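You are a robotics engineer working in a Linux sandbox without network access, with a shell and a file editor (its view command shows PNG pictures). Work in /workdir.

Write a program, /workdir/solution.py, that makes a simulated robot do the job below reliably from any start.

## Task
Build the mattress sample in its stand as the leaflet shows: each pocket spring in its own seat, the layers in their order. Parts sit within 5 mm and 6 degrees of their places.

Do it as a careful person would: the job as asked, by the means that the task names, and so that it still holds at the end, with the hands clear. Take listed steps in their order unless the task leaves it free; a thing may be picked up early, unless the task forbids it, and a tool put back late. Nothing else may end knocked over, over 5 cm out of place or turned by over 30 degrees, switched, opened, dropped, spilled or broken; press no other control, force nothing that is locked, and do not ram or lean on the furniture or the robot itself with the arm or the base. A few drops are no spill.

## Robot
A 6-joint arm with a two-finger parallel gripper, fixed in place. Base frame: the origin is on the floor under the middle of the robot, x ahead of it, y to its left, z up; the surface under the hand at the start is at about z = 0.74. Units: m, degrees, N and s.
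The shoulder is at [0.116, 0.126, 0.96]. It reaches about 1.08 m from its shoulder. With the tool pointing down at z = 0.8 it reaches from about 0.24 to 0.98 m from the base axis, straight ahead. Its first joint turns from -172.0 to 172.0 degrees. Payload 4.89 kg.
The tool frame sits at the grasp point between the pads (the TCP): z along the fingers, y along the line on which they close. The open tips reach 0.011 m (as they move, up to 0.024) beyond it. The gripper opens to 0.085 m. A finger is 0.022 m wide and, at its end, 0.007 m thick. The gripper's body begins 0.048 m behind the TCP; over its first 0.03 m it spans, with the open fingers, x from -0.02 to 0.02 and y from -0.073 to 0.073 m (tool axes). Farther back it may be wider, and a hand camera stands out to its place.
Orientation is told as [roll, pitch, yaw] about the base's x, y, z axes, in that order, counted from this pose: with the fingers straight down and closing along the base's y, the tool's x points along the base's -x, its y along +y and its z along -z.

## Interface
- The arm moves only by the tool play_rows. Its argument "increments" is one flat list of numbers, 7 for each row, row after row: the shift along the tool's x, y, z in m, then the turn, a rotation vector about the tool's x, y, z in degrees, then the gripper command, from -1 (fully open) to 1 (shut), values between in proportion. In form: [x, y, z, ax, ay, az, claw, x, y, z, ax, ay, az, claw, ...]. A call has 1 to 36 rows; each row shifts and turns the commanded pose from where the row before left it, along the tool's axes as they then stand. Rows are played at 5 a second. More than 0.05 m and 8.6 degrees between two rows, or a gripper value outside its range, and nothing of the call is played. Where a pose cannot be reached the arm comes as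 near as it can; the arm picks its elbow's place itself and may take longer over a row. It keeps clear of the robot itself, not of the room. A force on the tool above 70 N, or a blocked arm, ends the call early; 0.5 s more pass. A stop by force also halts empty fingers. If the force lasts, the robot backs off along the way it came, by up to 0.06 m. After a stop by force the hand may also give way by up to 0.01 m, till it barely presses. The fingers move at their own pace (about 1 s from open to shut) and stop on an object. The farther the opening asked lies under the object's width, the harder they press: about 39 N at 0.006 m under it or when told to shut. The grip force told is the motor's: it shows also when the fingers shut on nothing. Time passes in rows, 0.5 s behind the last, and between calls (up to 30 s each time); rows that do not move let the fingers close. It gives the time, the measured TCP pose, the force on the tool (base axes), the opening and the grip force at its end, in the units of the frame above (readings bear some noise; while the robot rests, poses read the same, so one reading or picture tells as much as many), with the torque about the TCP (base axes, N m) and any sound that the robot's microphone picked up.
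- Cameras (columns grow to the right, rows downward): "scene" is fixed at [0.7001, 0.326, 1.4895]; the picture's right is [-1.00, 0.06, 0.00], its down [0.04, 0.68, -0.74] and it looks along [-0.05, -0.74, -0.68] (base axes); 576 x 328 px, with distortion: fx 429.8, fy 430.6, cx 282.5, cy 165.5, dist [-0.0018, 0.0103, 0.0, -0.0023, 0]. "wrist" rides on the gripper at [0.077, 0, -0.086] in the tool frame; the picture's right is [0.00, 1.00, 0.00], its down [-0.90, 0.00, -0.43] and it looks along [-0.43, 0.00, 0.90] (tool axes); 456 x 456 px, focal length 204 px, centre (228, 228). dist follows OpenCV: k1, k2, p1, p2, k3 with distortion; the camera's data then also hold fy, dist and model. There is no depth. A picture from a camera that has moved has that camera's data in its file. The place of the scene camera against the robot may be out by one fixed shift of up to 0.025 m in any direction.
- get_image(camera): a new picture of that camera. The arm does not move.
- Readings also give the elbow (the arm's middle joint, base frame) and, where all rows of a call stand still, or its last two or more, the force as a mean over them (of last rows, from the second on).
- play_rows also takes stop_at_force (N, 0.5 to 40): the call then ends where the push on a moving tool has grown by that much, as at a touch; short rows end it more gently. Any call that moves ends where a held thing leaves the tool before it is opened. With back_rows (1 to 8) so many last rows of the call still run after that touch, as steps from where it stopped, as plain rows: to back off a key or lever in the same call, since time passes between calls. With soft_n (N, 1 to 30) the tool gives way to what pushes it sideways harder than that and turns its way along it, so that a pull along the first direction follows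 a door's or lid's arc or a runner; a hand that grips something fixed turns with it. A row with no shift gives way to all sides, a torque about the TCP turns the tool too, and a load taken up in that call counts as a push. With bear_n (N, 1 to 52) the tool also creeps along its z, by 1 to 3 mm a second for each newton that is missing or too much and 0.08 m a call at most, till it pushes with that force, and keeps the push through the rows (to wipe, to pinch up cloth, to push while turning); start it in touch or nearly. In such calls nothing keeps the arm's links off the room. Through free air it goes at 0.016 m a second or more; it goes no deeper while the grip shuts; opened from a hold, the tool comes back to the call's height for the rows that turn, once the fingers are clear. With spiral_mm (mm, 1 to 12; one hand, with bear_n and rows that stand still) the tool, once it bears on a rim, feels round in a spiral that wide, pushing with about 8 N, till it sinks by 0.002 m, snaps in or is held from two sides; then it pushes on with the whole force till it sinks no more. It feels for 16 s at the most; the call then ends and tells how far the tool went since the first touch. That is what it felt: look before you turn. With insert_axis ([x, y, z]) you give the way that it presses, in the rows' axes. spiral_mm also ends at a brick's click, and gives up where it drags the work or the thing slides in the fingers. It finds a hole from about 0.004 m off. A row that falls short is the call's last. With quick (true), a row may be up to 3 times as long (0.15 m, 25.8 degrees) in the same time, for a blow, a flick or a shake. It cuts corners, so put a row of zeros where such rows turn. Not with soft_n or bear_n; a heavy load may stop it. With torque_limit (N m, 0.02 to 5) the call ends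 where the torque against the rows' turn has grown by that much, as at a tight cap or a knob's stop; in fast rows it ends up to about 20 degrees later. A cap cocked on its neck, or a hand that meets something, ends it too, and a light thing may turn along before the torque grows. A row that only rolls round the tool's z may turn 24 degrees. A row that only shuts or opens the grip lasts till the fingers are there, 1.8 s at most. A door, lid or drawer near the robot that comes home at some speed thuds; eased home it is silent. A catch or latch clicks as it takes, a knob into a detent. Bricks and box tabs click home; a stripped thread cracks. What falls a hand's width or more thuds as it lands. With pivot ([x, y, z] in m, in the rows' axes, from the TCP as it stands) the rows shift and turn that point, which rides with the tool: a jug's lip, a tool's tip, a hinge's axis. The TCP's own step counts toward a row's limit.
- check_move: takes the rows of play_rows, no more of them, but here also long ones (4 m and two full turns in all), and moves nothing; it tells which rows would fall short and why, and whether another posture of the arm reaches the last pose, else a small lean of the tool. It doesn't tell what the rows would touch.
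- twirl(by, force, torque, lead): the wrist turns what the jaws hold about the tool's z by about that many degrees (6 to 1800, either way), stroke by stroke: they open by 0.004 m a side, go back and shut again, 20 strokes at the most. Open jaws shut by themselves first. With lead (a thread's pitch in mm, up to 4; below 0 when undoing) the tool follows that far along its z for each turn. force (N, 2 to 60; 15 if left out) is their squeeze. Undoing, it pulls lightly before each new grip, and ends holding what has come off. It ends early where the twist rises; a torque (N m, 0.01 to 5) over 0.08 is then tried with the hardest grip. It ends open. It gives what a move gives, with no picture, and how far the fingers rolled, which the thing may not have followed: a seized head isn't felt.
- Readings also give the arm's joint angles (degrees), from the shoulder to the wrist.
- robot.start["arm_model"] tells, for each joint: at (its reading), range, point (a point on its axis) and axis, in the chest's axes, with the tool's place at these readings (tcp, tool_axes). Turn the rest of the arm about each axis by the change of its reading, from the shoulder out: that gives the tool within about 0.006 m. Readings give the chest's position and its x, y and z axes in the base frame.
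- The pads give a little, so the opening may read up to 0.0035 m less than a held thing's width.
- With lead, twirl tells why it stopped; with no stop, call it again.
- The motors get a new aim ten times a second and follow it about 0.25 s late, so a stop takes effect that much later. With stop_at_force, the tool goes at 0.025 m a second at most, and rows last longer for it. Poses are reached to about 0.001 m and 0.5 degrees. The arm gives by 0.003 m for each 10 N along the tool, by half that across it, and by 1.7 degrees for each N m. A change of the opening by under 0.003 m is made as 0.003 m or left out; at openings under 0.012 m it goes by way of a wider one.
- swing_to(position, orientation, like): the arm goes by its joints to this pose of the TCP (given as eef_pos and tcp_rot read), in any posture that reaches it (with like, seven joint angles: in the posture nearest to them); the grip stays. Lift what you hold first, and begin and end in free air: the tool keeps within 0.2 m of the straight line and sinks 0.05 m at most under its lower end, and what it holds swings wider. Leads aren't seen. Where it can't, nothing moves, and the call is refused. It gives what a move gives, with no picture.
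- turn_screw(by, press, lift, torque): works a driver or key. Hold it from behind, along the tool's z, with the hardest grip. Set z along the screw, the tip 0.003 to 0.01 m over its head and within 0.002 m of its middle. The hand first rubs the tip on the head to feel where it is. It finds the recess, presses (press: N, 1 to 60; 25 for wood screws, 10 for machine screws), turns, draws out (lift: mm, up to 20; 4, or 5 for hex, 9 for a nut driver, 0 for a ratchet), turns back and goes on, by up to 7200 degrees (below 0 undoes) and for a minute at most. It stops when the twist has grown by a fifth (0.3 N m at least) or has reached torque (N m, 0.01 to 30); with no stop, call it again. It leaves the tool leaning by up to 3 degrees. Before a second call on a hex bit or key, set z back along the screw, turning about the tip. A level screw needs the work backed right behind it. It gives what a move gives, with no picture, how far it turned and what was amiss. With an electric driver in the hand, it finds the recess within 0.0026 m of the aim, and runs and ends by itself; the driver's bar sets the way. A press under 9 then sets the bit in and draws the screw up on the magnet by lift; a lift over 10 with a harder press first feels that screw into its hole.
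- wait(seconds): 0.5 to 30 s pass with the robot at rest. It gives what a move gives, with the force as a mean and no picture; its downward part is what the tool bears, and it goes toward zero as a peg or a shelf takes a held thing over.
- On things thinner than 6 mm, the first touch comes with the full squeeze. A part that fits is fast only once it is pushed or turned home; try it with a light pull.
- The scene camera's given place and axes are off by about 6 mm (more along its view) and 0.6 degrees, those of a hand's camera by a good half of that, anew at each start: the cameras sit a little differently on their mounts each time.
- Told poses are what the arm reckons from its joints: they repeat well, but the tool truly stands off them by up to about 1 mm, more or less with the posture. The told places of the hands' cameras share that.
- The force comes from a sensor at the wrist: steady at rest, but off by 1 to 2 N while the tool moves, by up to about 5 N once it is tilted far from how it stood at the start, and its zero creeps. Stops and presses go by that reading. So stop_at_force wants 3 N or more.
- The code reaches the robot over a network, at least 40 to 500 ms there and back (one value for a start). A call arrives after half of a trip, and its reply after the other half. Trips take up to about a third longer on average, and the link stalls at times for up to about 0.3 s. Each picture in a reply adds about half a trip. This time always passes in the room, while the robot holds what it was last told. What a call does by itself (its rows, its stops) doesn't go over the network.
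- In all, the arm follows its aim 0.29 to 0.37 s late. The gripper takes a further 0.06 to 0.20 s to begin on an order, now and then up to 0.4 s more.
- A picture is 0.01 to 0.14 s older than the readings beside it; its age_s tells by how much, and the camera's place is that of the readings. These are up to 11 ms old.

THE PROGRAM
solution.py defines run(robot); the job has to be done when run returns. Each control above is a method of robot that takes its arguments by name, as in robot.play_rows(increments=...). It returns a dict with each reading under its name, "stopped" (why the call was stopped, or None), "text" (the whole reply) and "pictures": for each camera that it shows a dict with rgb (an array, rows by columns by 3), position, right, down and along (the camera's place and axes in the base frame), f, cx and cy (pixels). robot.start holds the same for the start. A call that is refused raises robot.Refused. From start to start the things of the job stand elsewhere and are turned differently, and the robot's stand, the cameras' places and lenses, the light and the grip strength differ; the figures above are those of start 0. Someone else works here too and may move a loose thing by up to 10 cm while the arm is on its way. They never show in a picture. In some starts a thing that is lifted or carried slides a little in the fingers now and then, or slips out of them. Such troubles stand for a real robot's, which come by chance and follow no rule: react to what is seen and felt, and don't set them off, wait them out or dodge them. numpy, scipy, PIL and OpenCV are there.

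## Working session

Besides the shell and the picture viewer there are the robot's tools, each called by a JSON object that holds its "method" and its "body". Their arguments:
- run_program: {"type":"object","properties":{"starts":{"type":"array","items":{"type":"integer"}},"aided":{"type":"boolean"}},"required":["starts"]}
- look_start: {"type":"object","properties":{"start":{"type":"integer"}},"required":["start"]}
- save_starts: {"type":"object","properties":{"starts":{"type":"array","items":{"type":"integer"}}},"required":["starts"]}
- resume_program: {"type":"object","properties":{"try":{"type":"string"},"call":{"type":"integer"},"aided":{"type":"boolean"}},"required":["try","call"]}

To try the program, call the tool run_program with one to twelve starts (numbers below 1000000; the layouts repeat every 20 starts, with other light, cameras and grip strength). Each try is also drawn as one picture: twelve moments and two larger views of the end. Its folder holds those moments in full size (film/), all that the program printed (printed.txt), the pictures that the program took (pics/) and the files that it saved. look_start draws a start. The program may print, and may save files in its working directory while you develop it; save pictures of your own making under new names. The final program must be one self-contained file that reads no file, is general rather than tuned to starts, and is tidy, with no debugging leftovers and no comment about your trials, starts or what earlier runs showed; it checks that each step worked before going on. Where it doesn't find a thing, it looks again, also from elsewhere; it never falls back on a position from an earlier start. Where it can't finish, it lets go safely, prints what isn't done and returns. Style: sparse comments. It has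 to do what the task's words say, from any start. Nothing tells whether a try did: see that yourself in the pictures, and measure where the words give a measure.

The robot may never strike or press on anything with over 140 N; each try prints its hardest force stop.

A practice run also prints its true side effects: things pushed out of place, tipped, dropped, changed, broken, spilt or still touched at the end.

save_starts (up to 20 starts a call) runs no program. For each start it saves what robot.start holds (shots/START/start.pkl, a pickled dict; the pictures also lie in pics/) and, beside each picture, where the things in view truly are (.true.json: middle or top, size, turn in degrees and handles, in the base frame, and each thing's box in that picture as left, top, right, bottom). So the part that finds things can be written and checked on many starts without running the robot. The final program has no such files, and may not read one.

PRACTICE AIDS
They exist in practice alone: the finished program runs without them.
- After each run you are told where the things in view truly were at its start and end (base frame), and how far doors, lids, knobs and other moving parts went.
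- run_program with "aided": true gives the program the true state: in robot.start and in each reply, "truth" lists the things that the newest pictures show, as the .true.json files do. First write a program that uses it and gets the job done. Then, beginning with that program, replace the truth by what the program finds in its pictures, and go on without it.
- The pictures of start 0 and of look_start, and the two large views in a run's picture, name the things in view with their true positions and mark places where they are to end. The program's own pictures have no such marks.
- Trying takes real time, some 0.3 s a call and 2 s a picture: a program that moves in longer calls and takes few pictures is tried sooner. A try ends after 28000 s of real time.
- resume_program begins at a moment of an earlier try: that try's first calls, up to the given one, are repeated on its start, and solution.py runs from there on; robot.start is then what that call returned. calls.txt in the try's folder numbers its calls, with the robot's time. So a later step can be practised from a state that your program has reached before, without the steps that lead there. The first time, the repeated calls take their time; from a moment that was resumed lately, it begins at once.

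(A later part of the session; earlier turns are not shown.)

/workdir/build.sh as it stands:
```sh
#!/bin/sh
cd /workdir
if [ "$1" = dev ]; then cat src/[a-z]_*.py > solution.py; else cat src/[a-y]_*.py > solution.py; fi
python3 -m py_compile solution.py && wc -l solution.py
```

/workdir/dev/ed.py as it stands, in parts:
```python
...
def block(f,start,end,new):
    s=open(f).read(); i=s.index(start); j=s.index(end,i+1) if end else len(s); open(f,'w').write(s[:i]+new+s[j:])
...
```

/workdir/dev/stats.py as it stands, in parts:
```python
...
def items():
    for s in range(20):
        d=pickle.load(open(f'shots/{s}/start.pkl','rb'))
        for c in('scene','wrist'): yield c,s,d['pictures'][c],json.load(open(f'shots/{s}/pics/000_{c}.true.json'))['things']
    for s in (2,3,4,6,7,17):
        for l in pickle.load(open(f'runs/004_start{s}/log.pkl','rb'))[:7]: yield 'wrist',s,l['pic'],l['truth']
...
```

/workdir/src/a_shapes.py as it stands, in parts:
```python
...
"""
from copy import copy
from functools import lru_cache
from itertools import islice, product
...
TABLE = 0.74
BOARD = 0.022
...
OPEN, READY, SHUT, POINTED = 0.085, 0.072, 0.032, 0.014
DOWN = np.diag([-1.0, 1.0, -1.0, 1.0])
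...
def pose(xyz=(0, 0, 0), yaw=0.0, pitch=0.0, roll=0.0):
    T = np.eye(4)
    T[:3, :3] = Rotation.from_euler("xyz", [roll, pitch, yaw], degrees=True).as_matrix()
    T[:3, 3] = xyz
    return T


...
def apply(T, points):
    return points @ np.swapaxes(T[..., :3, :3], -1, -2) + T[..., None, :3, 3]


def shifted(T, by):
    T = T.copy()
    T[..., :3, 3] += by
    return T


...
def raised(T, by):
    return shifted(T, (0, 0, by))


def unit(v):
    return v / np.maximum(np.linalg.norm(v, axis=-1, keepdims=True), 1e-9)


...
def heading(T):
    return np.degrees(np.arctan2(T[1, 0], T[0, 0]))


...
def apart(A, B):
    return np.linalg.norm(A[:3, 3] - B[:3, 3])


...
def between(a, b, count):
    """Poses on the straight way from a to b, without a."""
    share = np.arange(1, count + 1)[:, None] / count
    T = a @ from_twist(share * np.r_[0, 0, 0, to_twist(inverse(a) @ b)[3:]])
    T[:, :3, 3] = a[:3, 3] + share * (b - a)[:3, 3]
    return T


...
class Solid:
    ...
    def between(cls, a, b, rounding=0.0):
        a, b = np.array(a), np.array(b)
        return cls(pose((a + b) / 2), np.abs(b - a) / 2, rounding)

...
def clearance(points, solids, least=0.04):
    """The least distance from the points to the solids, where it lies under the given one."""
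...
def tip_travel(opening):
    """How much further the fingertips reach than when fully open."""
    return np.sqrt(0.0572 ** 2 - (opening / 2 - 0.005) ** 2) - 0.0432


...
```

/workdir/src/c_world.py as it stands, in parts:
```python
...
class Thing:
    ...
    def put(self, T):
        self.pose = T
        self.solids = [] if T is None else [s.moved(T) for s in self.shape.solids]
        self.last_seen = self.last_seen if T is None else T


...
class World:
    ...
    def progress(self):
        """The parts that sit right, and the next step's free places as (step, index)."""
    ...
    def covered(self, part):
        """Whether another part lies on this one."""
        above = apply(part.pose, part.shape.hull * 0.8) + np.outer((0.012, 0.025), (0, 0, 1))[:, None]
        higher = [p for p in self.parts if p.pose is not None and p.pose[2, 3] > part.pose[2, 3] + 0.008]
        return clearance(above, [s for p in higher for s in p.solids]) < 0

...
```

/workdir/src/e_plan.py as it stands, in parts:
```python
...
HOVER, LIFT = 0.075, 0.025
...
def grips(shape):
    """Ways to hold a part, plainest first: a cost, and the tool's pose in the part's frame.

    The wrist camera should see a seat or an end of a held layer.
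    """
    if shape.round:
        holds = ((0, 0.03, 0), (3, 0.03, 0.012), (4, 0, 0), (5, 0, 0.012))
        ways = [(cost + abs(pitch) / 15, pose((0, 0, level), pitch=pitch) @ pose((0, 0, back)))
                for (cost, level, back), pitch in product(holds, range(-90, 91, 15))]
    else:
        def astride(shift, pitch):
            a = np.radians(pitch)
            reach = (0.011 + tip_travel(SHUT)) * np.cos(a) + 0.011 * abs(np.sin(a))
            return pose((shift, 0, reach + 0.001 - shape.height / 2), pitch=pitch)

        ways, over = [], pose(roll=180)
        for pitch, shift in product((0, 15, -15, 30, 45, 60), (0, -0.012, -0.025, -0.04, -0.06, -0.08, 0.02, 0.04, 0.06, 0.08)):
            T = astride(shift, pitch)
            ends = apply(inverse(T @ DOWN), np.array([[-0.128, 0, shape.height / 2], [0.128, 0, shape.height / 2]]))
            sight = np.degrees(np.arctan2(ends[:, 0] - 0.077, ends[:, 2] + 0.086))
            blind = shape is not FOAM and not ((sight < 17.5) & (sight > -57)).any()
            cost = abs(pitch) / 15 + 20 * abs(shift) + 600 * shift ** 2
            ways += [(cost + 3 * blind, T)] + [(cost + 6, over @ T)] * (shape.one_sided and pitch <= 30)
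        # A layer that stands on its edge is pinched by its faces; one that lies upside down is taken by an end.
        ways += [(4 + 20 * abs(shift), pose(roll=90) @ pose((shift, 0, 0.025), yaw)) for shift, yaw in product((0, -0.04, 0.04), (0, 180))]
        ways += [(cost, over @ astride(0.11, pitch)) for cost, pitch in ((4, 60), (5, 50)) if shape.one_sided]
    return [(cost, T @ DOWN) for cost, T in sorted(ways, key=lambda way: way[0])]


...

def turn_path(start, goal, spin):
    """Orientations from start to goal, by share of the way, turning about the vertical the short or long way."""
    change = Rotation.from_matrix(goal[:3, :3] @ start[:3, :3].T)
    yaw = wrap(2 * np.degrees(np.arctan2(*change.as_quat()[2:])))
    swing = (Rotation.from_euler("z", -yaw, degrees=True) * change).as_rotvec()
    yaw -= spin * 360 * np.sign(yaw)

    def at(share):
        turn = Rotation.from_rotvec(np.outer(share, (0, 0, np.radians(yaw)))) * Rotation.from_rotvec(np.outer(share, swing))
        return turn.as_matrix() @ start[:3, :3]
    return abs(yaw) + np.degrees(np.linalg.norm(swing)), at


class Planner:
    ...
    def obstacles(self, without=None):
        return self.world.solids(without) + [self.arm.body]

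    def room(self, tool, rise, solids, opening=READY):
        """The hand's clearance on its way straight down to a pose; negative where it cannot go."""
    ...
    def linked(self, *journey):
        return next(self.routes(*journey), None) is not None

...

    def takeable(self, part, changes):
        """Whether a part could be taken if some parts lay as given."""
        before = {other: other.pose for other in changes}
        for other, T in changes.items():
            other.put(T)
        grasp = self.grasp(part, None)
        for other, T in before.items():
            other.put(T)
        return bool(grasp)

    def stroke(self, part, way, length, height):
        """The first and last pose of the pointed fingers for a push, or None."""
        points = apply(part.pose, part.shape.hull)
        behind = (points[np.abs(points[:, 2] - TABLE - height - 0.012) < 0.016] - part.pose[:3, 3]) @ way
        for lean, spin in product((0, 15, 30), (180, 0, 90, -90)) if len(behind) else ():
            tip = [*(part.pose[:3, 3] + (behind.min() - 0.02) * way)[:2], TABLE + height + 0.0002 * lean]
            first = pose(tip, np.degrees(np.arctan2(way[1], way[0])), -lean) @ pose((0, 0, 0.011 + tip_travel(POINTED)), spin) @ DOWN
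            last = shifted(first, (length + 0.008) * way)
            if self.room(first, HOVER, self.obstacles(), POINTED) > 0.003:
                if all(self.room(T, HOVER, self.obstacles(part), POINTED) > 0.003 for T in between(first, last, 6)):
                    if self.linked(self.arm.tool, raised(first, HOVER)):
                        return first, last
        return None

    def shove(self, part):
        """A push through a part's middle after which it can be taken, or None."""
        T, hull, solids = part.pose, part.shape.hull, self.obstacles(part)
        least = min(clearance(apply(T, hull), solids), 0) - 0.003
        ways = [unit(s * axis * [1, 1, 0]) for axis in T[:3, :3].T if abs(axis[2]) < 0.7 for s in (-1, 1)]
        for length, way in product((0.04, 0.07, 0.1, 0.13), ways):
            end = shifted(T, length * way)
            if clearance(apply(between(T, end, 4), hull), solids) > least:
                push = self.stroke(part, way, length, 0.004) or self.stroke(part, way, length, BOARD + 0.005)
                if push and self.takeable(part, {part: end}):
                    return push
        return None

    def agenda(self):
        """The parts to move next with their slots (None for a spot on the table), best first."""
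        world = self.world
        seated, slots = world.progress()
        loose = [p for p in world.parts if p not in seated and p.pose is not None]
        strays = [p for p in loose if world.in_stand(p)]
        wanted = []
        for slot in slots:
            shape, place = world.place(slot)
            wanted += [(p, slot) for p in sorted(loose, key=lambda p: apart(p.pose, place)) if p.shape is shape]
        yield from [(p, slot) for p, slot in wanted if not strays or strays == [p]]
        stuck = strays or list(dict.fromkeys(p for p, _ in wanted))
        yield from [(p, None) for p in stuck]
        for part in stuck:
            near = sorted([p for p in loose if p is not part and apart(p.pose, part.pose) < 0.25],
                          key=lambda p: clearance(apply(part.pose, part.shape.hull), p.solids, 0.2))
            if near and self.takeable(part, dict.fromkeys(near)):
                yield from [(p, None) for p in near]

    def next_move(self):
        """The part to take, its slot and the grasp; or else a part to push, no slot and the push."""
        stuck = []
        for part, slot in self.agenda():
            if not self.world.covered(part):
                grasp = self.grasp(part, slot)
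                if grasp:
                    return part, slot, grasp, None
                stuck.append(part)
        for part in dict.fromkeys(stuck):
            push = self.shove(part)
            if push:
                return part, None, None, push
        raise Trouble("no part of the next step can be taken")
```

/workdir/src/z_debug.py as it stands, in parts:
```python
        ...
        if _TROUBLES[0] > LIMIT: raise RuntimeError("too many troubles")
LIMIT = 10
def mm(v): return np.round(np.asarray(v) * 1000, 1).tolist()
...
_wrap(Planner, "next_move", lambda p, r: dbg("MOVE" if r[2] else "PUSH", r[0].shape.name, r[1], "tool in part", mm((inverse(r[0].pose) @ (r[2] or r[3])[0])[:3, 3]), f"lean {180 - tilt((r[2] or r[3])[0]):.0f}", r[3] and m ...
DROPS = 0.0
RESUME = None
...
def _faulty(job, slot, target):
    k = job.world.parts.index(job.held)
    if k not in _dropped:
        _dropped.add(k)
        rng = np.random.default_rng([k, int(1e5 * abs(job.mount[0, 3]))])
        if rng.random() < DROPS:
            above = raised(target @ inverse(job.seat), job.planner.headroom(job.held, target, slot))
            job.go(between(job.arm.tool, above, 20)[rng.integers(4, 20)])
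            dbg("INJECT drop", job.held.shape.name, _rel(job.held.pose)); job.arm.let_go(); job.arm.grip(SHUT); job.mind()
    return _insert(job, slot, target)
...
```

```bash
cd /workdir && cat > dev/e1.py <<'E'
from dev.ed import *
sub(A,"from copy import copy\n","from contextlib import contextmanager\nfrom copy import copy\n")
sub(E,'''        # A layer that stands on its edge is pinched by its faces; one that lies upside down is taken by an end.
''','''        # A layer that leans on something is taken high up, one on its edge by its faces, one upside down by an end.
        faces = [(4, pose())] + [(7, over)] * shape.one_sided
        for (cost, face), shift, pitch in product(faces, (0, -0.04, 0.04), (0, 15)) if shape.height > 0.02 else ():
            ways.append((cost + 20 * abs(shift) + pitch / 15, face @ raised(astride(shift, pitch), 0.009)))
''')
sub(E,'''def turn_path(''','''@contextmanager
def supposing(changes):
    """Lets parts lie as given for a while; None takes a part away."""
    before = {part: part.pose for part in changes}
    for part, T in changes.items():
        part.put(T)
    try:
        yield
    finally:
        for part, T in before.items():
            part.put(T)


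def settled(shape, T):
    """How a part would lie on the bare table: a leaning layer falls flat."""
    if shape.round or abs(T[2, 1]) > 0.95:
        return T
    return pose((*T[:2, 3], TABLE + shape.height / 2), heading(T), roll=180 * (T[2, 2] < 0))


def turn_path(''')
block(E,"    def takeable(","    def agenda(",'''    def takeable(self, part, changes):
        with supposing(changes):
            return bool(self.grasp(part, None))

    def stroke(self, part, way, length, height):
        """The first and last pose of the pointed fingers for a push, or None."""
        points = apply(part.pose, part.shape.hull)
        behind = (points[np.abs(points[:, 2] - TABLE - height - 0.012) < 0.016] - part.pose[:3, 3]) @ way
        for cant, lean, spin in product((0, 15, -15), (0, 15, 30), (180, 0, 90, -90)) if len(behind) else ():
            tip = [*(part.pose[:3, 3] + (behind.min() - 0.02) * way)[:2], TABLE + height + 0.0002 * (lean + abs(cant))]
            first = pose(tip, np.degrees(np.arctan2(way[1], way[0])), -lean, cant) @ pose((0, 0, 0.011 + tip_travel(POINTED)), spin) @ DOWN
            last = shifted(first, (length + 0.008) * way)
            if self.room(first, HOVER, self.obstacles(), POINTED) > 0.003:
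                if all(self.room(T, HOVER, self.obstacles(part), POINTED) > 0.003 for T in between(first, last, 6)):
                    if self.linked(self.arm.tool, raised(first, HOVER)):
                        return first, last
        return None

    def shove(self, part):
        """A push through a part's middle that frees it for the hand, or None."""
        T, hull, solids = part.pose, part.shape.hull, self.obstacles(part)
        least = min(clearance(apply(T, hull), solids), 0) - 0.003
        ways = [unit(s * axis * [1, 1, 0]) for axis in T[:3, :3].T if abs(axis[2]) < 0.7 for s in (-1, 1)]
        if not part.shape.round:
            ways += [s * self.world.stand.pose[:3, 0] for s in (-1, 1) if abs(T[:3, 0] @ self.world.stand.pose[:3, 0]) > 0.98]
        for length, way in product((0.04, 0.07, 0.1, 0.13), ways):
            end = shifted(T, length * way)
            if clearance(apply(between(T, end, 4), hull), solids) > least:
                push = self.stroke(part, way, length, 0.004) or self.stroke(part, way, length, BOARD + 0.005)
                if push and self.takeable(part, {part: settled(part.shape, end)}):
                    return push
        return None

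    def neighbours(self, part):
        """The loose parts around a part, nearest first."""
        seated, hull = self.world.progress()[0], apply(part.pose, part.shape.hull)
        gaps = {p: clearance(hull, p.solids, 0.2) for p in self.world.parts if p is not part and p not in seated}
        return sorted([p for p in gaps if gaps[p] < 0.16], key=gaps.get)

''')
sub(E,'''            near = sorted([p for p in loose if p is not part and apart(p.pose, part.pose) < 0.25],
                          key=lambda p: clearance(apply(part.pose, part.shape.hull), p.solids, 0.2))
''','''            near = self.neighbours(part)
''')
sub(E,'''                return part, None, None, push
''','''                return part, None, None, push
        for part in dict.fromkeys(stuck):
            for other in self.neighbours(part):
                with supposing({other: None}):
                    in_the_way = self.shove(part)
                grasp = in_the_way and not self.world.covered(other) and self.grasp(other, None)
                if grasp:
                    return other, None, grasp, None
''')
E
python3 -m dev.e1 && (time python3 -m dev.t_lying T 1 2 3 4) 2>&1 | cut -c1-230
```

```text
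1 n5 at 0.03,0.085 z [-0.   0.5  0.9]: S!(lean 27>0 sh -25) 0s
3 n6 at -0.02,-0.083 z [-0.  -0.5  0.9]: push yellow[-0.1  0. ] lean21 S^(lean 32>15 sh 40) S!(lean 15>15 sh -12) 24s
5 n5 at 0.03,0.086 z [-0.   0.4  0.9]: S!(lean 27>0 sh -25) 0s
7 n0 at -0.03,-0.086 z [-0.  -0.5  0.9]: S^(lean 35>15 sh 40) S!(lean 0>0 sh 0) 1s
9 n6 at -0.03,0.083 z [0.  0.4 0.9]: S!(lean 25>0 sh -25) 1s
11 n5 at 0.02,-0.068 z [ 0.  -0.8  0.6]: push green[0.07 0.  ] lean21 push green[0.04 0.  ] lean21 push green[-0.04 -0.  ] lean15 push green[0.04 0.  ] lean21 push green[-0.04 -0.  ] lean15 push green[0.04 0.  ] lean21 push green[
13 n5 at -0.00,-0.081 z [ 0.  -0.5  0.9]: S!(lean 40>30 sh 20) 0s
15 n6 at 0.01,0.080 z [0.  0.5 0.9]: S^(lean 29>0 sh 0) S!(lean 0>0 sh -25) 8s
17 n0 at 0.03,-0.075 z [-0.  -0.6  0.8]: push slate[-0.   -0.04] lean0 S!(lean 0>0 sh -12) 2s
19 n5 at 0.01,0.086 z [0.  0.4 0.9]: S!(lean 24>0 sh -25) 1s
0 n0 at -0.04,-0.069 z [ 0.  -0.7  0.7]: push slate[ 0.   -0.04] lean0 S!(lean 0>0 sh 0) 3s
2 n0 at 0.01,-0.083 z [-0.   0.5 -0.9]: S_(lean 28>0 sh 20) S_(lean 60>58 sh 110) S!(lean 0>0 sh 0) 6s
4 n6 at -0.04,0.089 z [-0.   0.4  0.9]: S!(lean 23>0 sh -25) 1s
6 n6 at 0.03,0.076 z [0.1 0.8 0.5]: white^(lean 0>0 sh -25) push yellow[ 0.07 -0.01] lean21 push yellow[ 0.04 -0.  ] lean21 push yellow[-0.04  0.  ] lean15 push yellow[ 0.04 -0.  ] lean21 push yellow[-0.04  0.  ] lean15 push yello
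8 n7 at 0.03,0.076 z [0.1 0.9 0.5]: push white[ 0.07 -0.01] lean21 push white[ 0.04 -0.  ] lean21 push white[-0.04  0.  ] lean15 push white[ 0.04 -0.  ] lean21 push white[-0.04  0.  ] lean15 push white[ 0.04 -0.  ] lean21 push whi
10 n5 at -0.01,0.087 z [-0.   0.5  0.9]: S!(lean 27>0 sh -25) 1s
12 n0 at 0.00,-0.072 z [ 0.  -0.9  0.5]: push slate[ 0.   -0.04] lean0 S!(lean 0>0 sh 0) 3s
14 n0 at 0.04,-0.068 z [-0.  -0.7  0.8]: push slate[-0.   -0.04] lean0 S!(lean 0>0 sh -12) 1s
16 n7 at 0.00,0.076 z [ 0.1 -0.8 -0.7]: push white[0.07 0.01] lean21 push white[0.04 0.  ] lean21 push white[-0.04 -0.  ] lean15 push white[0.04 0.  ] lean21 push white[-0.04 -0.  ] lean15 push white[0.04 0.  ] lean21 push white[-
18 n6 at -0.02,0.090 z [0.  0.5 0.9]: S!(lean 27>0 sh -25) 0s
1 n0 at -0.03,-0.079 z [ 0.   0.5 -0.9]: S_(lean 29>0 sh 40) S_(lean 60>58 sh 110) S!(lean 0>0 sh 0) 2s
3 n5 at -0.01,-0.069 z [-0.  -0.8  0.6]: white^(lean 0>0 sh -40) push green[0.1 0. ] lean33 push green[ 0.04 -0.  ] lean33 push green[-0.04  0.  ] lean15 push green[ 0.04 -0.  ] lean33 push green[-0.04  0.  ] lean15 push green[ 0.
5 n5 at 0.03,0.081 z [-0.   0.4  0.9]: S!(lean 26>0 sh -25) 0s
7 n7 at 0.01,0.084 z [ 0.  -0.5 -0.8]: push white[0.07 0.  ] lean21 push white[0.04 0.  ] lean15 push white[-0.04 -0.  ] lean15 push white[0.04 0.  ] lean15 push white[-0.04 -0.  ] lean15 push white[0.04 0.  ] lean15 push white[-0
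9 n6 at 0.00,-0.078 z [-0.  -0.5  0.8]: FAIL 13s
11 n5 at 0.04,-0.083 z [-0.  -0.5  0.9]: S^(lean 40>30 sh 40) S!(lean 30>30 sh 0) 9s
13 n5 at -0.03,0.073 z [0.1 0.7 0.7]: yellow^(lean 0>0 sh -40) push green[-0.07  0.  ] lean15 push green[-0.04  0.  ] lean15 push green[-0.04  0.  ] lean15 S!(lean 0>0 sh -25) 32s
15 n6 at -0.03,0.080 z [0.1 0.9 0.5]: push yellow[-0.07 -0.  ] lean21 push yellow[-0.04 -0.  ] lean21 push yellow[ 0.04 -0.  ] lean15 push yellow[-0.04 -0.  ] lean21 push yellow[-0.04 -0.  ] lean21 S!(lean 0>0 sh -25) 31s
17 n0 at 0.01,-0.083 z [-0.  -0.5  0.9]: S^(lean 40>30 sh 60) S!(lean 30>30 sh 0) 7s
19 n7 at -0.02,-0.083 z [-0.  -0.5  0.9]: S^(lean 32>15 sh 40) S!(lean 0>0 sh -25) 2s
0 n7 at -0.01,-0.093 z [-0.  -0.4  0.9]: S^(lean 26>0 sh 40) S!(lean 15>15 sh -12) 3s
2 n6 at -0.03,-0.089 z [ 0.  -0.4  0.9]: S!(lean 29>15 sh -12) 0s
4 n7 at -0.04,-0.089 z [-0.   0.5 -0.9]: push white[0.13 0.01] lean15 push white[0.04 0.  ] lean15 push white[-0.04 -0.  ] lean15 push white[0.04 0.  ] lean15 push white[-0.04 -0.  ] lean15 push white[0.04 0.  ] lean15 push white[
6 n7 at 0.04,-0.084 z [ 0.  -0.4  0.9]: S^(lean 30>15 sh 40) S!(lean 0>0 sh -25) 2s
8 n5 at 0.01,0.066 z [-0.   0.7  0.8]: white^(lean 0>0 sh -25) push green[0.1 0. ] lean33 push green[0.04 0.  ] lean15 S_(lean 49>40 sh 40) S!(lean 0>0 sh -25) 68s
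10 n5 at 0.03,-0.074 z [-0.  -0.6  0.8]: push green[ 0.13 -0.01] lean21 white^(lean 0>0 sh -25) S_(lean 51>40 sh -40) S!(lean 15>15 sh 0) 23s
12 n7 at 0.01,0.068 z [0.  0.7 0.7]: push white[-0.1  0. ] lean15 push white[-0.04  0.  ] lean15 push white[-0.04  0.  ] lean21 S!(lean 0>0 sh -25) 24s
14 n7 at 0.03,-0.090 z [-0.  -0.4  0.9]: push white[0.13 0.  ] lean21 push white[ 0.1  -0.01] lean33 S^(lean 45>45 sh 40) S!(lean 0>0 sh -25) 59s
16 n6 at -0.00,-0.081 z [-0.  -0.5  0.9]: S^(lean 31>15 sh 0) S!(lean 0>0 sh -25) 7s
18 n6 at 0.02,-0.088 z [-0.  -0.4  0.9]: S!(lean 38>30 sh 20) 0s

real	6m2.760s
user	11m17.930s
sys	0m0.222s
```

```bash
cd /workdir && cat > dev/e1.py <<'E'
from dev.ed import *
block(E,"def settled(","def turn_path(","")
sub(E,'''    def shove(self, part):''','''    def settled(self, part, T):
        """How a part that is pushed to a pose comes to lie: a leaning layer falls flat once its middle is off the board."""
        middle = apply(T, np.vstack([part.shape.hull * (0.05, 1, 1)]))
        if part.shape.round or abs(T[2, 1]) > 0.95 or clearance(middle, self.world.stand.solids) < 0.015:
            return T
        return pose((*T[:2, 3], TABLE + part.shape.height / 2), heading(T), roll=180 * (T[2, 2] < 0))

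    def shove(self, part):''')
sub(E,"np.vstack([part.shape.hull * (0.05, 1, 1)])","part.shape.hull * (0.05, 1, 1)")
sub(E,"settled(part.shape, end)","self.settled(part, end)")
sub(E,"(0.04, 0.07, 0.1, 0.13), ways","(0.04, 0.07, 0.1, 0.13, 0.17, 0.21), ways")
sub(E,"clearance(apply(between(T, end, 4), hull)","clearance(apply(between(T, end, 6), hull)")
sub(E,"for T in between(first, last, 6))","for T in between(first, last, 10))")
E
python3 -m dev.e1 && (time timeout 570 python3 -m dev.t_lying T 1 2 3 4) 2>&1 | cut -c1-230
```

```text
1 n5 at 0.03,0.085 z [-0.   0.5  0.9]: S!(lean 27>0 sh -25) 0s
3 n6 at -0.02,-0.083 z [-0.  -0.5  0.9]: push yellow[-0.07  0.  ] lean21 S^(lean 32>15 sh 40) S!(lean 15>15 sh -12) 13s
5 n5 at 0.03,0.086 z [-0.   0.4  0.9]: S!(lean 27>0 sh -25) 0s
7 n0 at -0.03,-0.086 z [-0.  -0.5  0.9]: S^(lean 35>15 sh 40) S!(lean 0>0 sh 0) 1s
9 n6 at -0.03,0.083 z [0.  0.4 0.9]: S!(lean 25>0 sh -25) 1s
11 n5 at 0.02,-0.068 z [ 0.  -0.8  0.6]: push green[0.17 0.01] lean33 S!(lean 15>15 sh 0) 18s
13 n5 at -0.00,-0.081 z [ 0.  -0.5  0.9]: S!(lean 40>30 sh 20) 0s
15 n6 at 0.01,0.080 z [0.  0.5 0.9]: S^(lean 29>0 sh 0) S!(lean 0>0 sh -25) 8s
17 n0 at 0.03,-0.075 z [-0.  -0.6  0.8]: push slate[-0.   -0.04] lean0 S!(lean 0>0 sh -12) 1s
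19 n5 at 0.01,0.086 z [0.  0.4 0.9]: S!(lean 24>0 sh -25) 1s
0 n0 at -0.04,-0.069 z [ 0.  -0.7  0.7]: push slate[ 0.   -0.04] lean0 S!(lean 0>0 sh 0) 2s
2 n0 at 0.01,-0.083 z [-0.   0.5 -0.9]: S_(lean 28>0 sh 20) S_(lean 60>58 sh 110) S!(lean 0>0 sh 0) 6s
4 n6 at -0.04,0.089 z [-0.   0.4  0.9]: S!(lean 23>0 sh -25) 1s
6 n6 at 0.03,0.076 z [0.1 0.8 0.5]: white^(lean 0>0 sh -25) push yellow[-0.13  0.01] lean21 push yellow[-0.04  0.  ] lean33 S!(lean 0>0 sh -40) 53s
8 n7 at 0.03,0.076 z [0.1 0.9 0.5]: push white[-0.13  0.01] lean21 push white[-0.04  0.  ] lean21 S!(lean 0>0 sh -40) 16s
10 n5 at -0.01,0.087 z [-0.   0.5  0.9]: S!(lean 27>0 sh -25) 1s
12 n0 at 0.00,-0.072 z [ 0.  -0.9  0.5]: push slate[ 0.   -0.04] lean0 S!(lean 0>0 sh 0) 3s
14 n0 at 0.04,-0.068 z [-0.  -0.7  0.8]: push slate[-0.   -0.04] lean0 S!(lean 0>0 sh -12) 1s
16 n7 at 0.00,0.076 z [ 0.1 -0.8 -0.7]: push white[0.13 0.01] lean33 push white[0.04 0.  ] lean33 S_(lean 60>58 sh 110) S!(lean 0>0 sh -25) 22s
18 n6 at -0.02,0.090 z [0.  0.5 0.9]: S!(lean 27>0 sh -25) 0s
1 n0 at -0.03,-0.079 z [ 0.   0.5 -0.9]: S_(lean 29>0 sh 40) S_(lean 60>58 sh 110) S!(lean 0>0 sh 0) 3s
3 n5 at -0.01,-0.069 z [-0.  -0.8  0.6]: yellow^(lean 0>0 sh -25) yellow^(lean 0>0 sh -25) push green[-0.17  0.01] lean21 S!(lean 0>0 sh -25) 97s
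5 n5 at 0.03,0.081 z [-0.   0.4  0.9]: S!(lean 26>0 sh -25) 0s
7 n7 at 0.01,0.084 z [ 0.  -0.5 -0.8]: push white[0.17 0.  ] lean21 S_(lean 0>0 sh 0) S_(lean 0>0 sh 0) S_(lean 50>58 sh 110) S!(lean 0>0 sh -25) 68s
9 n6 at 0.00,-0.078 z [-0.  -0.5  0.8]: FAIL 12s
11 n5 at 0.04,-0.083 z [-0.  -0.5  0.9]: S^(lean 40>30 sh 40) S!(lean 30>30 sh 0) 9s
13 n5 at -0.03,0.073 z [0.1 0.7 0.7]: yellow^(lean 0>0 sh -40) push green[-0.13  0.  ] lean21 S_(lean 43>40 sh -40) S!(lean 0>0 sh -25) 44s
15 n6 at -0.03,0.080 z [0.1 0.9 0.5]: push yellow[-0.17 -0.  ] lean33 S!(lean 0>0 sh -25) 16s
17 n0 at 0.01,-0.083 z [-0.  -0.5  0.9]: S^(lean 40>30 sh 60) S!(lean 30>30 sh 0) 6s
19 n7 at -0.02,-0.083 z [-0.  -0.5  0.9]: S^(lean 32>15 sh 40) S!(lean 0>0 sh -25) 1s
0 n7 at -0.01,-0.093 z [-0.  -0.4  0.9]: S^(lean 26>0 sh 40) S!(lean 15>15 sh -12) 3s
2 n6 at -0.03,-0.089 z [ 0.  -0.4  0.9]: S!(lean 29>15 sh -12) 0s
4 n7 at -0.04,-0.089 z [-0.   0.5 -0.9]: FAIL 14s
6 n7 at 0.04,-0.084 z [ 0.  -0.4  0.9]: S^(lean 30>15 sh 40) S!(lean 0>0 sh -25) 2s
8 n5 at 0.01,0.066 z [-0.   0.7  0.8]: white^(lean 0>0 sh -25) push green[ 0.17 -0.  ] lean33 S!(lean 0>0 sh -25) 51s
10 n5 at 0.03,-0.074 z [-0.  -0.6  0.8]: push green[ 0.17 -0.01] lean33 S!(lean 0>0 sh -25) 11s
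12 n7 at 0.01,0.068 z [0.  0.7 0.7]: push white[-0.21  0.  ] lean21 S!(lean 0>0 sh -25) 35s
14 n7 at 0.03,-0.090 z [-0.  -0.4  0.9]: push white[0.21 0.  ] lean33 S^(lean 45>45 sh 20) S!(lean 0>0 sh -25) 48s
16 n6 at -0.00,-0.081 z [-0.  -0.5  0.9]: S^(lean 31>15 sh 0) S!(lean 0>0 sh -25) 6s
18 n6 at 0.02,-0.088 z [-0.  -0.4  0.9]: S!(lean 38>30 sh 20) 0s

real	5m7.965s
user	9m32.996s
sys	0m0.161s
```

```bash
cd /workdir && (time timeout 570 python3 -m dev.t_lying W 1 2 3 4) 2>&1 | cut -c1-200
```

```text
1 n5 at 0.01,0.088 z [0. 0. 1.]: white^(lean 0>0 sh -25) push green[0.1 0. ] lean15 S^(lean 0>0 sh -80) S!(lean 0>0 sh -25) 58s
3 n6 at 0.02,-0.096 z [0. 0. 1.]: push yellow[-0.13  0.01] lean0 S^(lean 0>0 sh 80) S!(lean 0>0 sh -25) 18s
5 n5 at 0.00,0.090 z [0. 0. 1.]: white^(lean 30>30 sh 0) push green[0.13 0.  ] lean21 S^(lean 60>60 sh 60) S!(lean 0>0 sh -25) 81s
7 n0 at -0.02,-0.095 z [0. 0. 1.]: push slate[ 0.   -0.04] lean0 S!(lean 0>0 sh 0) 3s
9 n6 at -0.01,0.092 z [0. 0. 1.]: push yellow[-0.1 -0. ] lean15 S^(lean 0>0 sh -80) S!(lean 0>0 sh -25) 20s
11 n5 at 0.01,-0.095 z [0. 0. 1.]: push green[0.1  0.01] lean0 S^(lean 0>0 sh -80) S!(lean 0>0 sh -25) 33s
13 n5 at -0.03,-0.094 z [0. 0. 1.]: push green[ 0.1  -0.01] lean21 S^(lean 45>45 sh 80) S!(lean 30>30 sh 0) 30s
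15 n6 at -0.02,0.090 z [0. 0. 1.]: push yellow[-0.1 -0. ] lean15 S^(lean 0>0 sh -60) S!(lean 0>0 sh -25) 14s
17 n0 at -0.02,-0.092 z [0. 0. 1.]: push slate[-0.   -0.04] lean0 S!(lean 15>15 sh 0) 3s
19 n5 at -0.02,0.095 z [0. 0. 1.]: yellow^(lean 0>0 sh -25) push green[-0.07 -0.  ] lean0 S^(lean 0>0 sh -80) S!(lean 0>0 sh -25) 35s
0 n0 at -0.02,0.092 z [0. 0. 1.]: blue^(lean 0>0 sh 0) push slate[-0.    0.04] lean0 S!(lean 0>0 sh -12) 24s
2 n0 at -0.02,-0.097 z [0. 0. 1.]: push slate[-0.   -0.04] lean0 S!(lean 0>0 sh 0) 3s
4 n6 at 0.03,-0.095 z [0. 0. 1.]: push yellow[ 0.07 -0.  ] lean15 S^(lean 0>0 sh -80) S!(lean 0>0 sh -25) 27s
6 n6 at -0.01,0.096 z [0. 0. 1.]: push yellow[-0.1  0. ] lean15 S^(lean 0>0 sh -60) S!(lean 0>0 sh -25) 17s
8 n7 at 0.00,0.097 z [0. 0. 1.]: push white[-0.1  0. ] lean15 S^(lean 0>0 sh -80) S!(lean 0>0 sh -25) 18s
10 n5 at 0.02,0.093 z [0. 0. 1.]: white^(lean 0>0 sh -25) push green[ 0.1 -0. ] lean15 S^(lean 0>0 sh -60) S!(lean 0>0 sh -25) 27s
12 n0 at -0.02,-0.094 z [0. 0. 1.]: push slate[-0.   -0.04] lean0 S!(lean 15>15 sh 0) 3s
14 n0 at 0.02,-0.091 z [0. 0. 1.]: push slate[ 0.   -0.04] lean0 S!(lean 0>0 sh 0) 1s
16 n7 at 0.01,0.093 z [0. 0. 1.]: push white[-0.1  0. ] lean15 S^(lean 0>0 sh -80) S!(lean 0>0 sh -25) 17s
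18 n6 at 0.01,0.086 z [0. 0. 1.]: push yellow[-0.1  0. ] lean15 S^(lean 0>0 sh -80) S!(lean 0>0 sh -25) 17s
1 n0 at 0.03,-0.096 z [0. 0. 1.]: push slate[-0.   -0.04] lean0 S!(lean 0>0 sh 0) 3s
3 n5 at -0.01,-0.095 z [0. 0. 1.]: yellow^(lean 0>0 sh -25) push green[-0.1 -0. ] lean21 S^(lean 0>0 sh -60) S!(lean 0>0 sh -25) 34s
5 n5 at -0.02,-0.095 z [0. 0. 1.]: FAIL 12s
7 n7 at 0.01,0.096 z [0. 0. 1.]: push white[0.1 0. ] lean15 S^(lean 0>0 sh -60) S!(lean 0>0 sh -25) 17s
9 n6 at 0.01,-0.087 z [0. 0. 1.]: FAIL 15s
11 n5 at -0.01,-0.094 z [0. 0. 1.]: push green[-0.1  0. ] lean0 S^(lean 0>0 sh -60) S!(lean 0>0 sh -25) 19s
13 n5 at -0.01,0.093 z [0. 0. 1.]: yellow^(lean 15>15 sh -12) push green[-0.1  0. ] lean15 S^(lean 0>0 sh -80) S!(lean 0>0 sh -25) 25s
15 n6 at 0.01,0.098 z [0. 0. 1.]: push yellow[-0.13 -0.  ] lean15 S^(lean 0>0 sh -60) S!(lean 0>0 sh -25) 16s
17 n0 at 0.02,-0.095 z [0. 0. 1.]: push slate[-0.   -0.04] lean0 S!(lean 15>15 sh 20) 3s
19 n7 at 0.02,0.089 z [0. 0. 1.]: push white[ 0.1 -0. ] lean15 S^(lean 0>0 sh -60) S!(lean 0>0 sh -25) 16s
0 n7 at -0.01,-0.089 z [0. 0. 1.]: push white[-0.1  0. ] lean15 S^(lean 0>0 sh -80) S!(lean 0>0 sh -25) 21s
2 n6 at -0.01,-0.096 z [0. 0. 1.]: push yellow[-0.1 -0. ] lean0 S^(lean 0>0 sh -60) S!(lean 0>0 sh -40) 15s
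4 n7 at 0.00,-0.090 z [0. 0. 1.]: push white[ 0.1 -0. ] lean15 S^(lean 0>0 sh -80) S!(lean 0>0 sh -25) 33s
6 n7 at -0.00,-0.098 z [0. 0. 1.]: push white[-0.04 -0.  ] lean0 S^(lean 0>0 sh -60) S!(lean 0>0 sh -25) 8s
8 n5 at -0.03,0.091 z [0. 0. 1.]: yellow^(lean 0>0 sh -40) push green[-0.07  0.  ] lean15 S^(lean 0>0 sh -80) S!(lean 0>0 sh -25) 28s
10 n5 at -0.00,-0.090 z [0. 0. 1.]: push green[ 0.1 -0. ] lean21 S^(lean 0>0 sh -80) S!(lean 0>0 sh -25) 20s
12 n7 at -0.02,0.093 z [0. 0. 1.]: push white[-0.07  0.  ] lean0 S^(lean 0>0 sh 80) S!(lean 0>0 sh -25) 19s
14 n7 at 0.00,-0.091 z [0. 0. 1.]: FAIL 15s
16 n6 at 0.01,-0.086 z [0. 0. 1.]: white^(lean 0>0 sh -25) push yellow[0.1 0. ] lean15 S^(lean 0>0 sh -80) S!(lean 30>30 sh 0) 114s
18 n6 at -0.01,-0.097 z [0. 0. 1.]: push yellow[-0.1  0. ] lean0 S^(lean 0>0 sh -60) S!(lean 0>0 sh -40) 15s

real	8m16.349s
user	14m51.003s
sys	0m0.193s
```

```bash
cd /workdir && (time timeout 570 python3 -m dev.t_lying L 5 6 7) 2>&1 | cut -c1-200
```

```text
1 n7 at 0.02,-0.112 z [0. 0. 1.]: S!(lean 0>0 sh -25) 0s
3 n5 at 0.00,-0.125 z [0. 1. 0.]: S_(lean 0>40 sh 0) S^(lean 45>45 sh 0) S!(lean 15>15 sh -12) 6s
5 n7 at -0.01,0.092 z [0. 0. 1.]: push white[-0.1 -0. ] lean15 S^(lean 0>0 sh -80) S!(lean 0>0 sh -25) 14s
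7 n6 at -0.00,-0.120 z [0. 1. 0.]: S_(lean 0>40 sh 0) S!(lean 0>0 sh -25) 4s
9 n7 at 0.01,-0.097 z [0. 0. 1.]: push white[ 0.07 -0.  ] lean15 S^(lean 45>45 sh -40) S!(lean 0>0 sh -25) 10s
11 n7 at 0.02,0.104 z [-0.1 -1.   0. ]: S_(lean 0>40 sh 0) S!(lean 0>0 sh -25) 7s
13 n7 at -0.01,-0.117 z [-0. -1.  0.]: S_(lean 0>40 sh 0) S!(lean 0>0 sh -25) 6s
15 n0 at 0.00,-0.110 z [0.2 1.  0. ]: S_(lean 0>40 sh 0) S^(lean 30>30 sh 20) S!(lean 0>0 sh 0) 2s
17 n6 at -0.02,0.102 z [-0. -1.  0.]: S_(lean 0>40 sh 40) S!(lean 0>0 sh -25) 12s
19 n6 at -0.00,-0.116 z [-0. -1.  0.]: S_(lean 0>40 sh 0) S!(lean 30>30 sh 0) 1s
0 n5 at 0.02,-0.131 z [0.1 1.  0. ]: S_(lean 0>40 sh 0) S!(lean 0>0 sh -25) 3s
2 n0 at 0.00,-0.105 z [0. 0. 1.]: S!(lean 0>0 sh 0) 0s
4 n0 at -0.02,-0.090 z [ 0. -1.  0.]: S_(lean 0>40 sh 0) S!(lean 30>30 sh -12) 1s
6 n6 at 0.00,-0.105 z [0. 0. 1.]: S!(lean 0>0 sh -25) 0s
8 n5 at 0.02,-0.106 z [0. 0. 1.]: S!(lean 0>0 sh -25) 0s
10 n5 at -0.03,-0.091 z [-0.  1.  0.]: push green[0.17 0.  ] lean0 S_(lean 0>40 sh 40) S^(lean 45>45 sh 0) S!(lean 15>15 sh -12) 12s
12 n6 at -0.02,-0.122 z [-0.  1.  0.]: S_(lean 0>40 sh 0) S^(lean 45>45 sh 20) S!(lean 15>15 sh -12) 14s
14 n6 at 0.02,-0.117 z [ 0. -1.  0.]: S_(lean 0>40 sh 0) S!(lean 0>0 sh -25) 4s
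16 n5 at -0.01,-0.090 z [0. 0. 1.]: white^(lean 0>0 sh -25) push green[0.13 0.  ] lean0 S^(lean 0>0 sh 60) S!(lean 0>0 sh -25) 61s
18 n0 at 0.01,-0.109 z [0. 0. 1.]: S!(lean 0>0 sh 0) 0s
1 n0 at -0.01,-0.097 z [0. 0. 1.]: push slate[-0.   -0.04] lean0 S!(lean 0>0 sh 0) 3s
3 n7 at -0.01,-0.092 z [0. 0. 1.]: push white[-0.1  0. ] lean0 S^(lean 0>0 sh 80) S!(lean 0>0 sh -25) 18s
5 n0 at -0.02,-0.123 z [0. 1. 0.]: S_(lean 0>40 sh 0) S!(lean 0>0 sh 0) 5s
7 n5 at -0.03,0.091 z [0. 0. 1.]: push green[-0.1  0. ] lean15 S!(lean 0>0 sh -40) 23s
9 n7 at -0.02,0.092 z [0. 0. 1.]: push white[-0.07 -0.  ] lean0 S^(lean 0>0 sh -80) S!(lean 0>0 sh -25) 16s
11 n5 at 0.02,0.137 z [ 0.1 -1.   0. ]: S_(lean 0>40 sh 0) S^(lean 45>45 sh 0) S^(lean 45>45 sh 0) S!(lean 30>30 sh 0) 34s
13 n5 at -0.03,-0.134 z [0. 1. 0.]: S_(lean 0>40 sh 0) S!(lean 0>0 sh -25) 11s
15 n5 at -0.02,-0.134 z [-0.  1.  0.]: S_(lean 0>40 sh 0) S!(lean 30>30 sh 20) 6s
17 n0 at -0.00,-0.098 z [0. 1. 0.]: S_(lean 0>40 sh 0) S^(lean 45>45 sh 40) S!(lean 0>0 sh 20) 12s
19 n6 at -0.01,0.123 z [0. 1. 0.]: S_(lean 0>40 sh 0) S!(lean 30>30 sh 0) 39s

real	3m2.768s
user	5m23.421s
sys	0m0.072s
```

```bash
cd /workdir && python3 - <<'E'
from dev.ed import *
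sub(Z,"if rng.random() < DROPS:","if rng.random() < DROPS[job.held.shape.round]:")
sub(Z,"[rng.integers(4, 20)])","[rng.integers(*WHERE)])")
sub(Z,"DROPS = 0.0","DROPS = (1.0, 0.0)\nWHERE = (5, 11)")
sub(Z,"LIMIT = 10","LIMIT = 16")
E
./build.sh dev
```

```text
1741 solution.py
```

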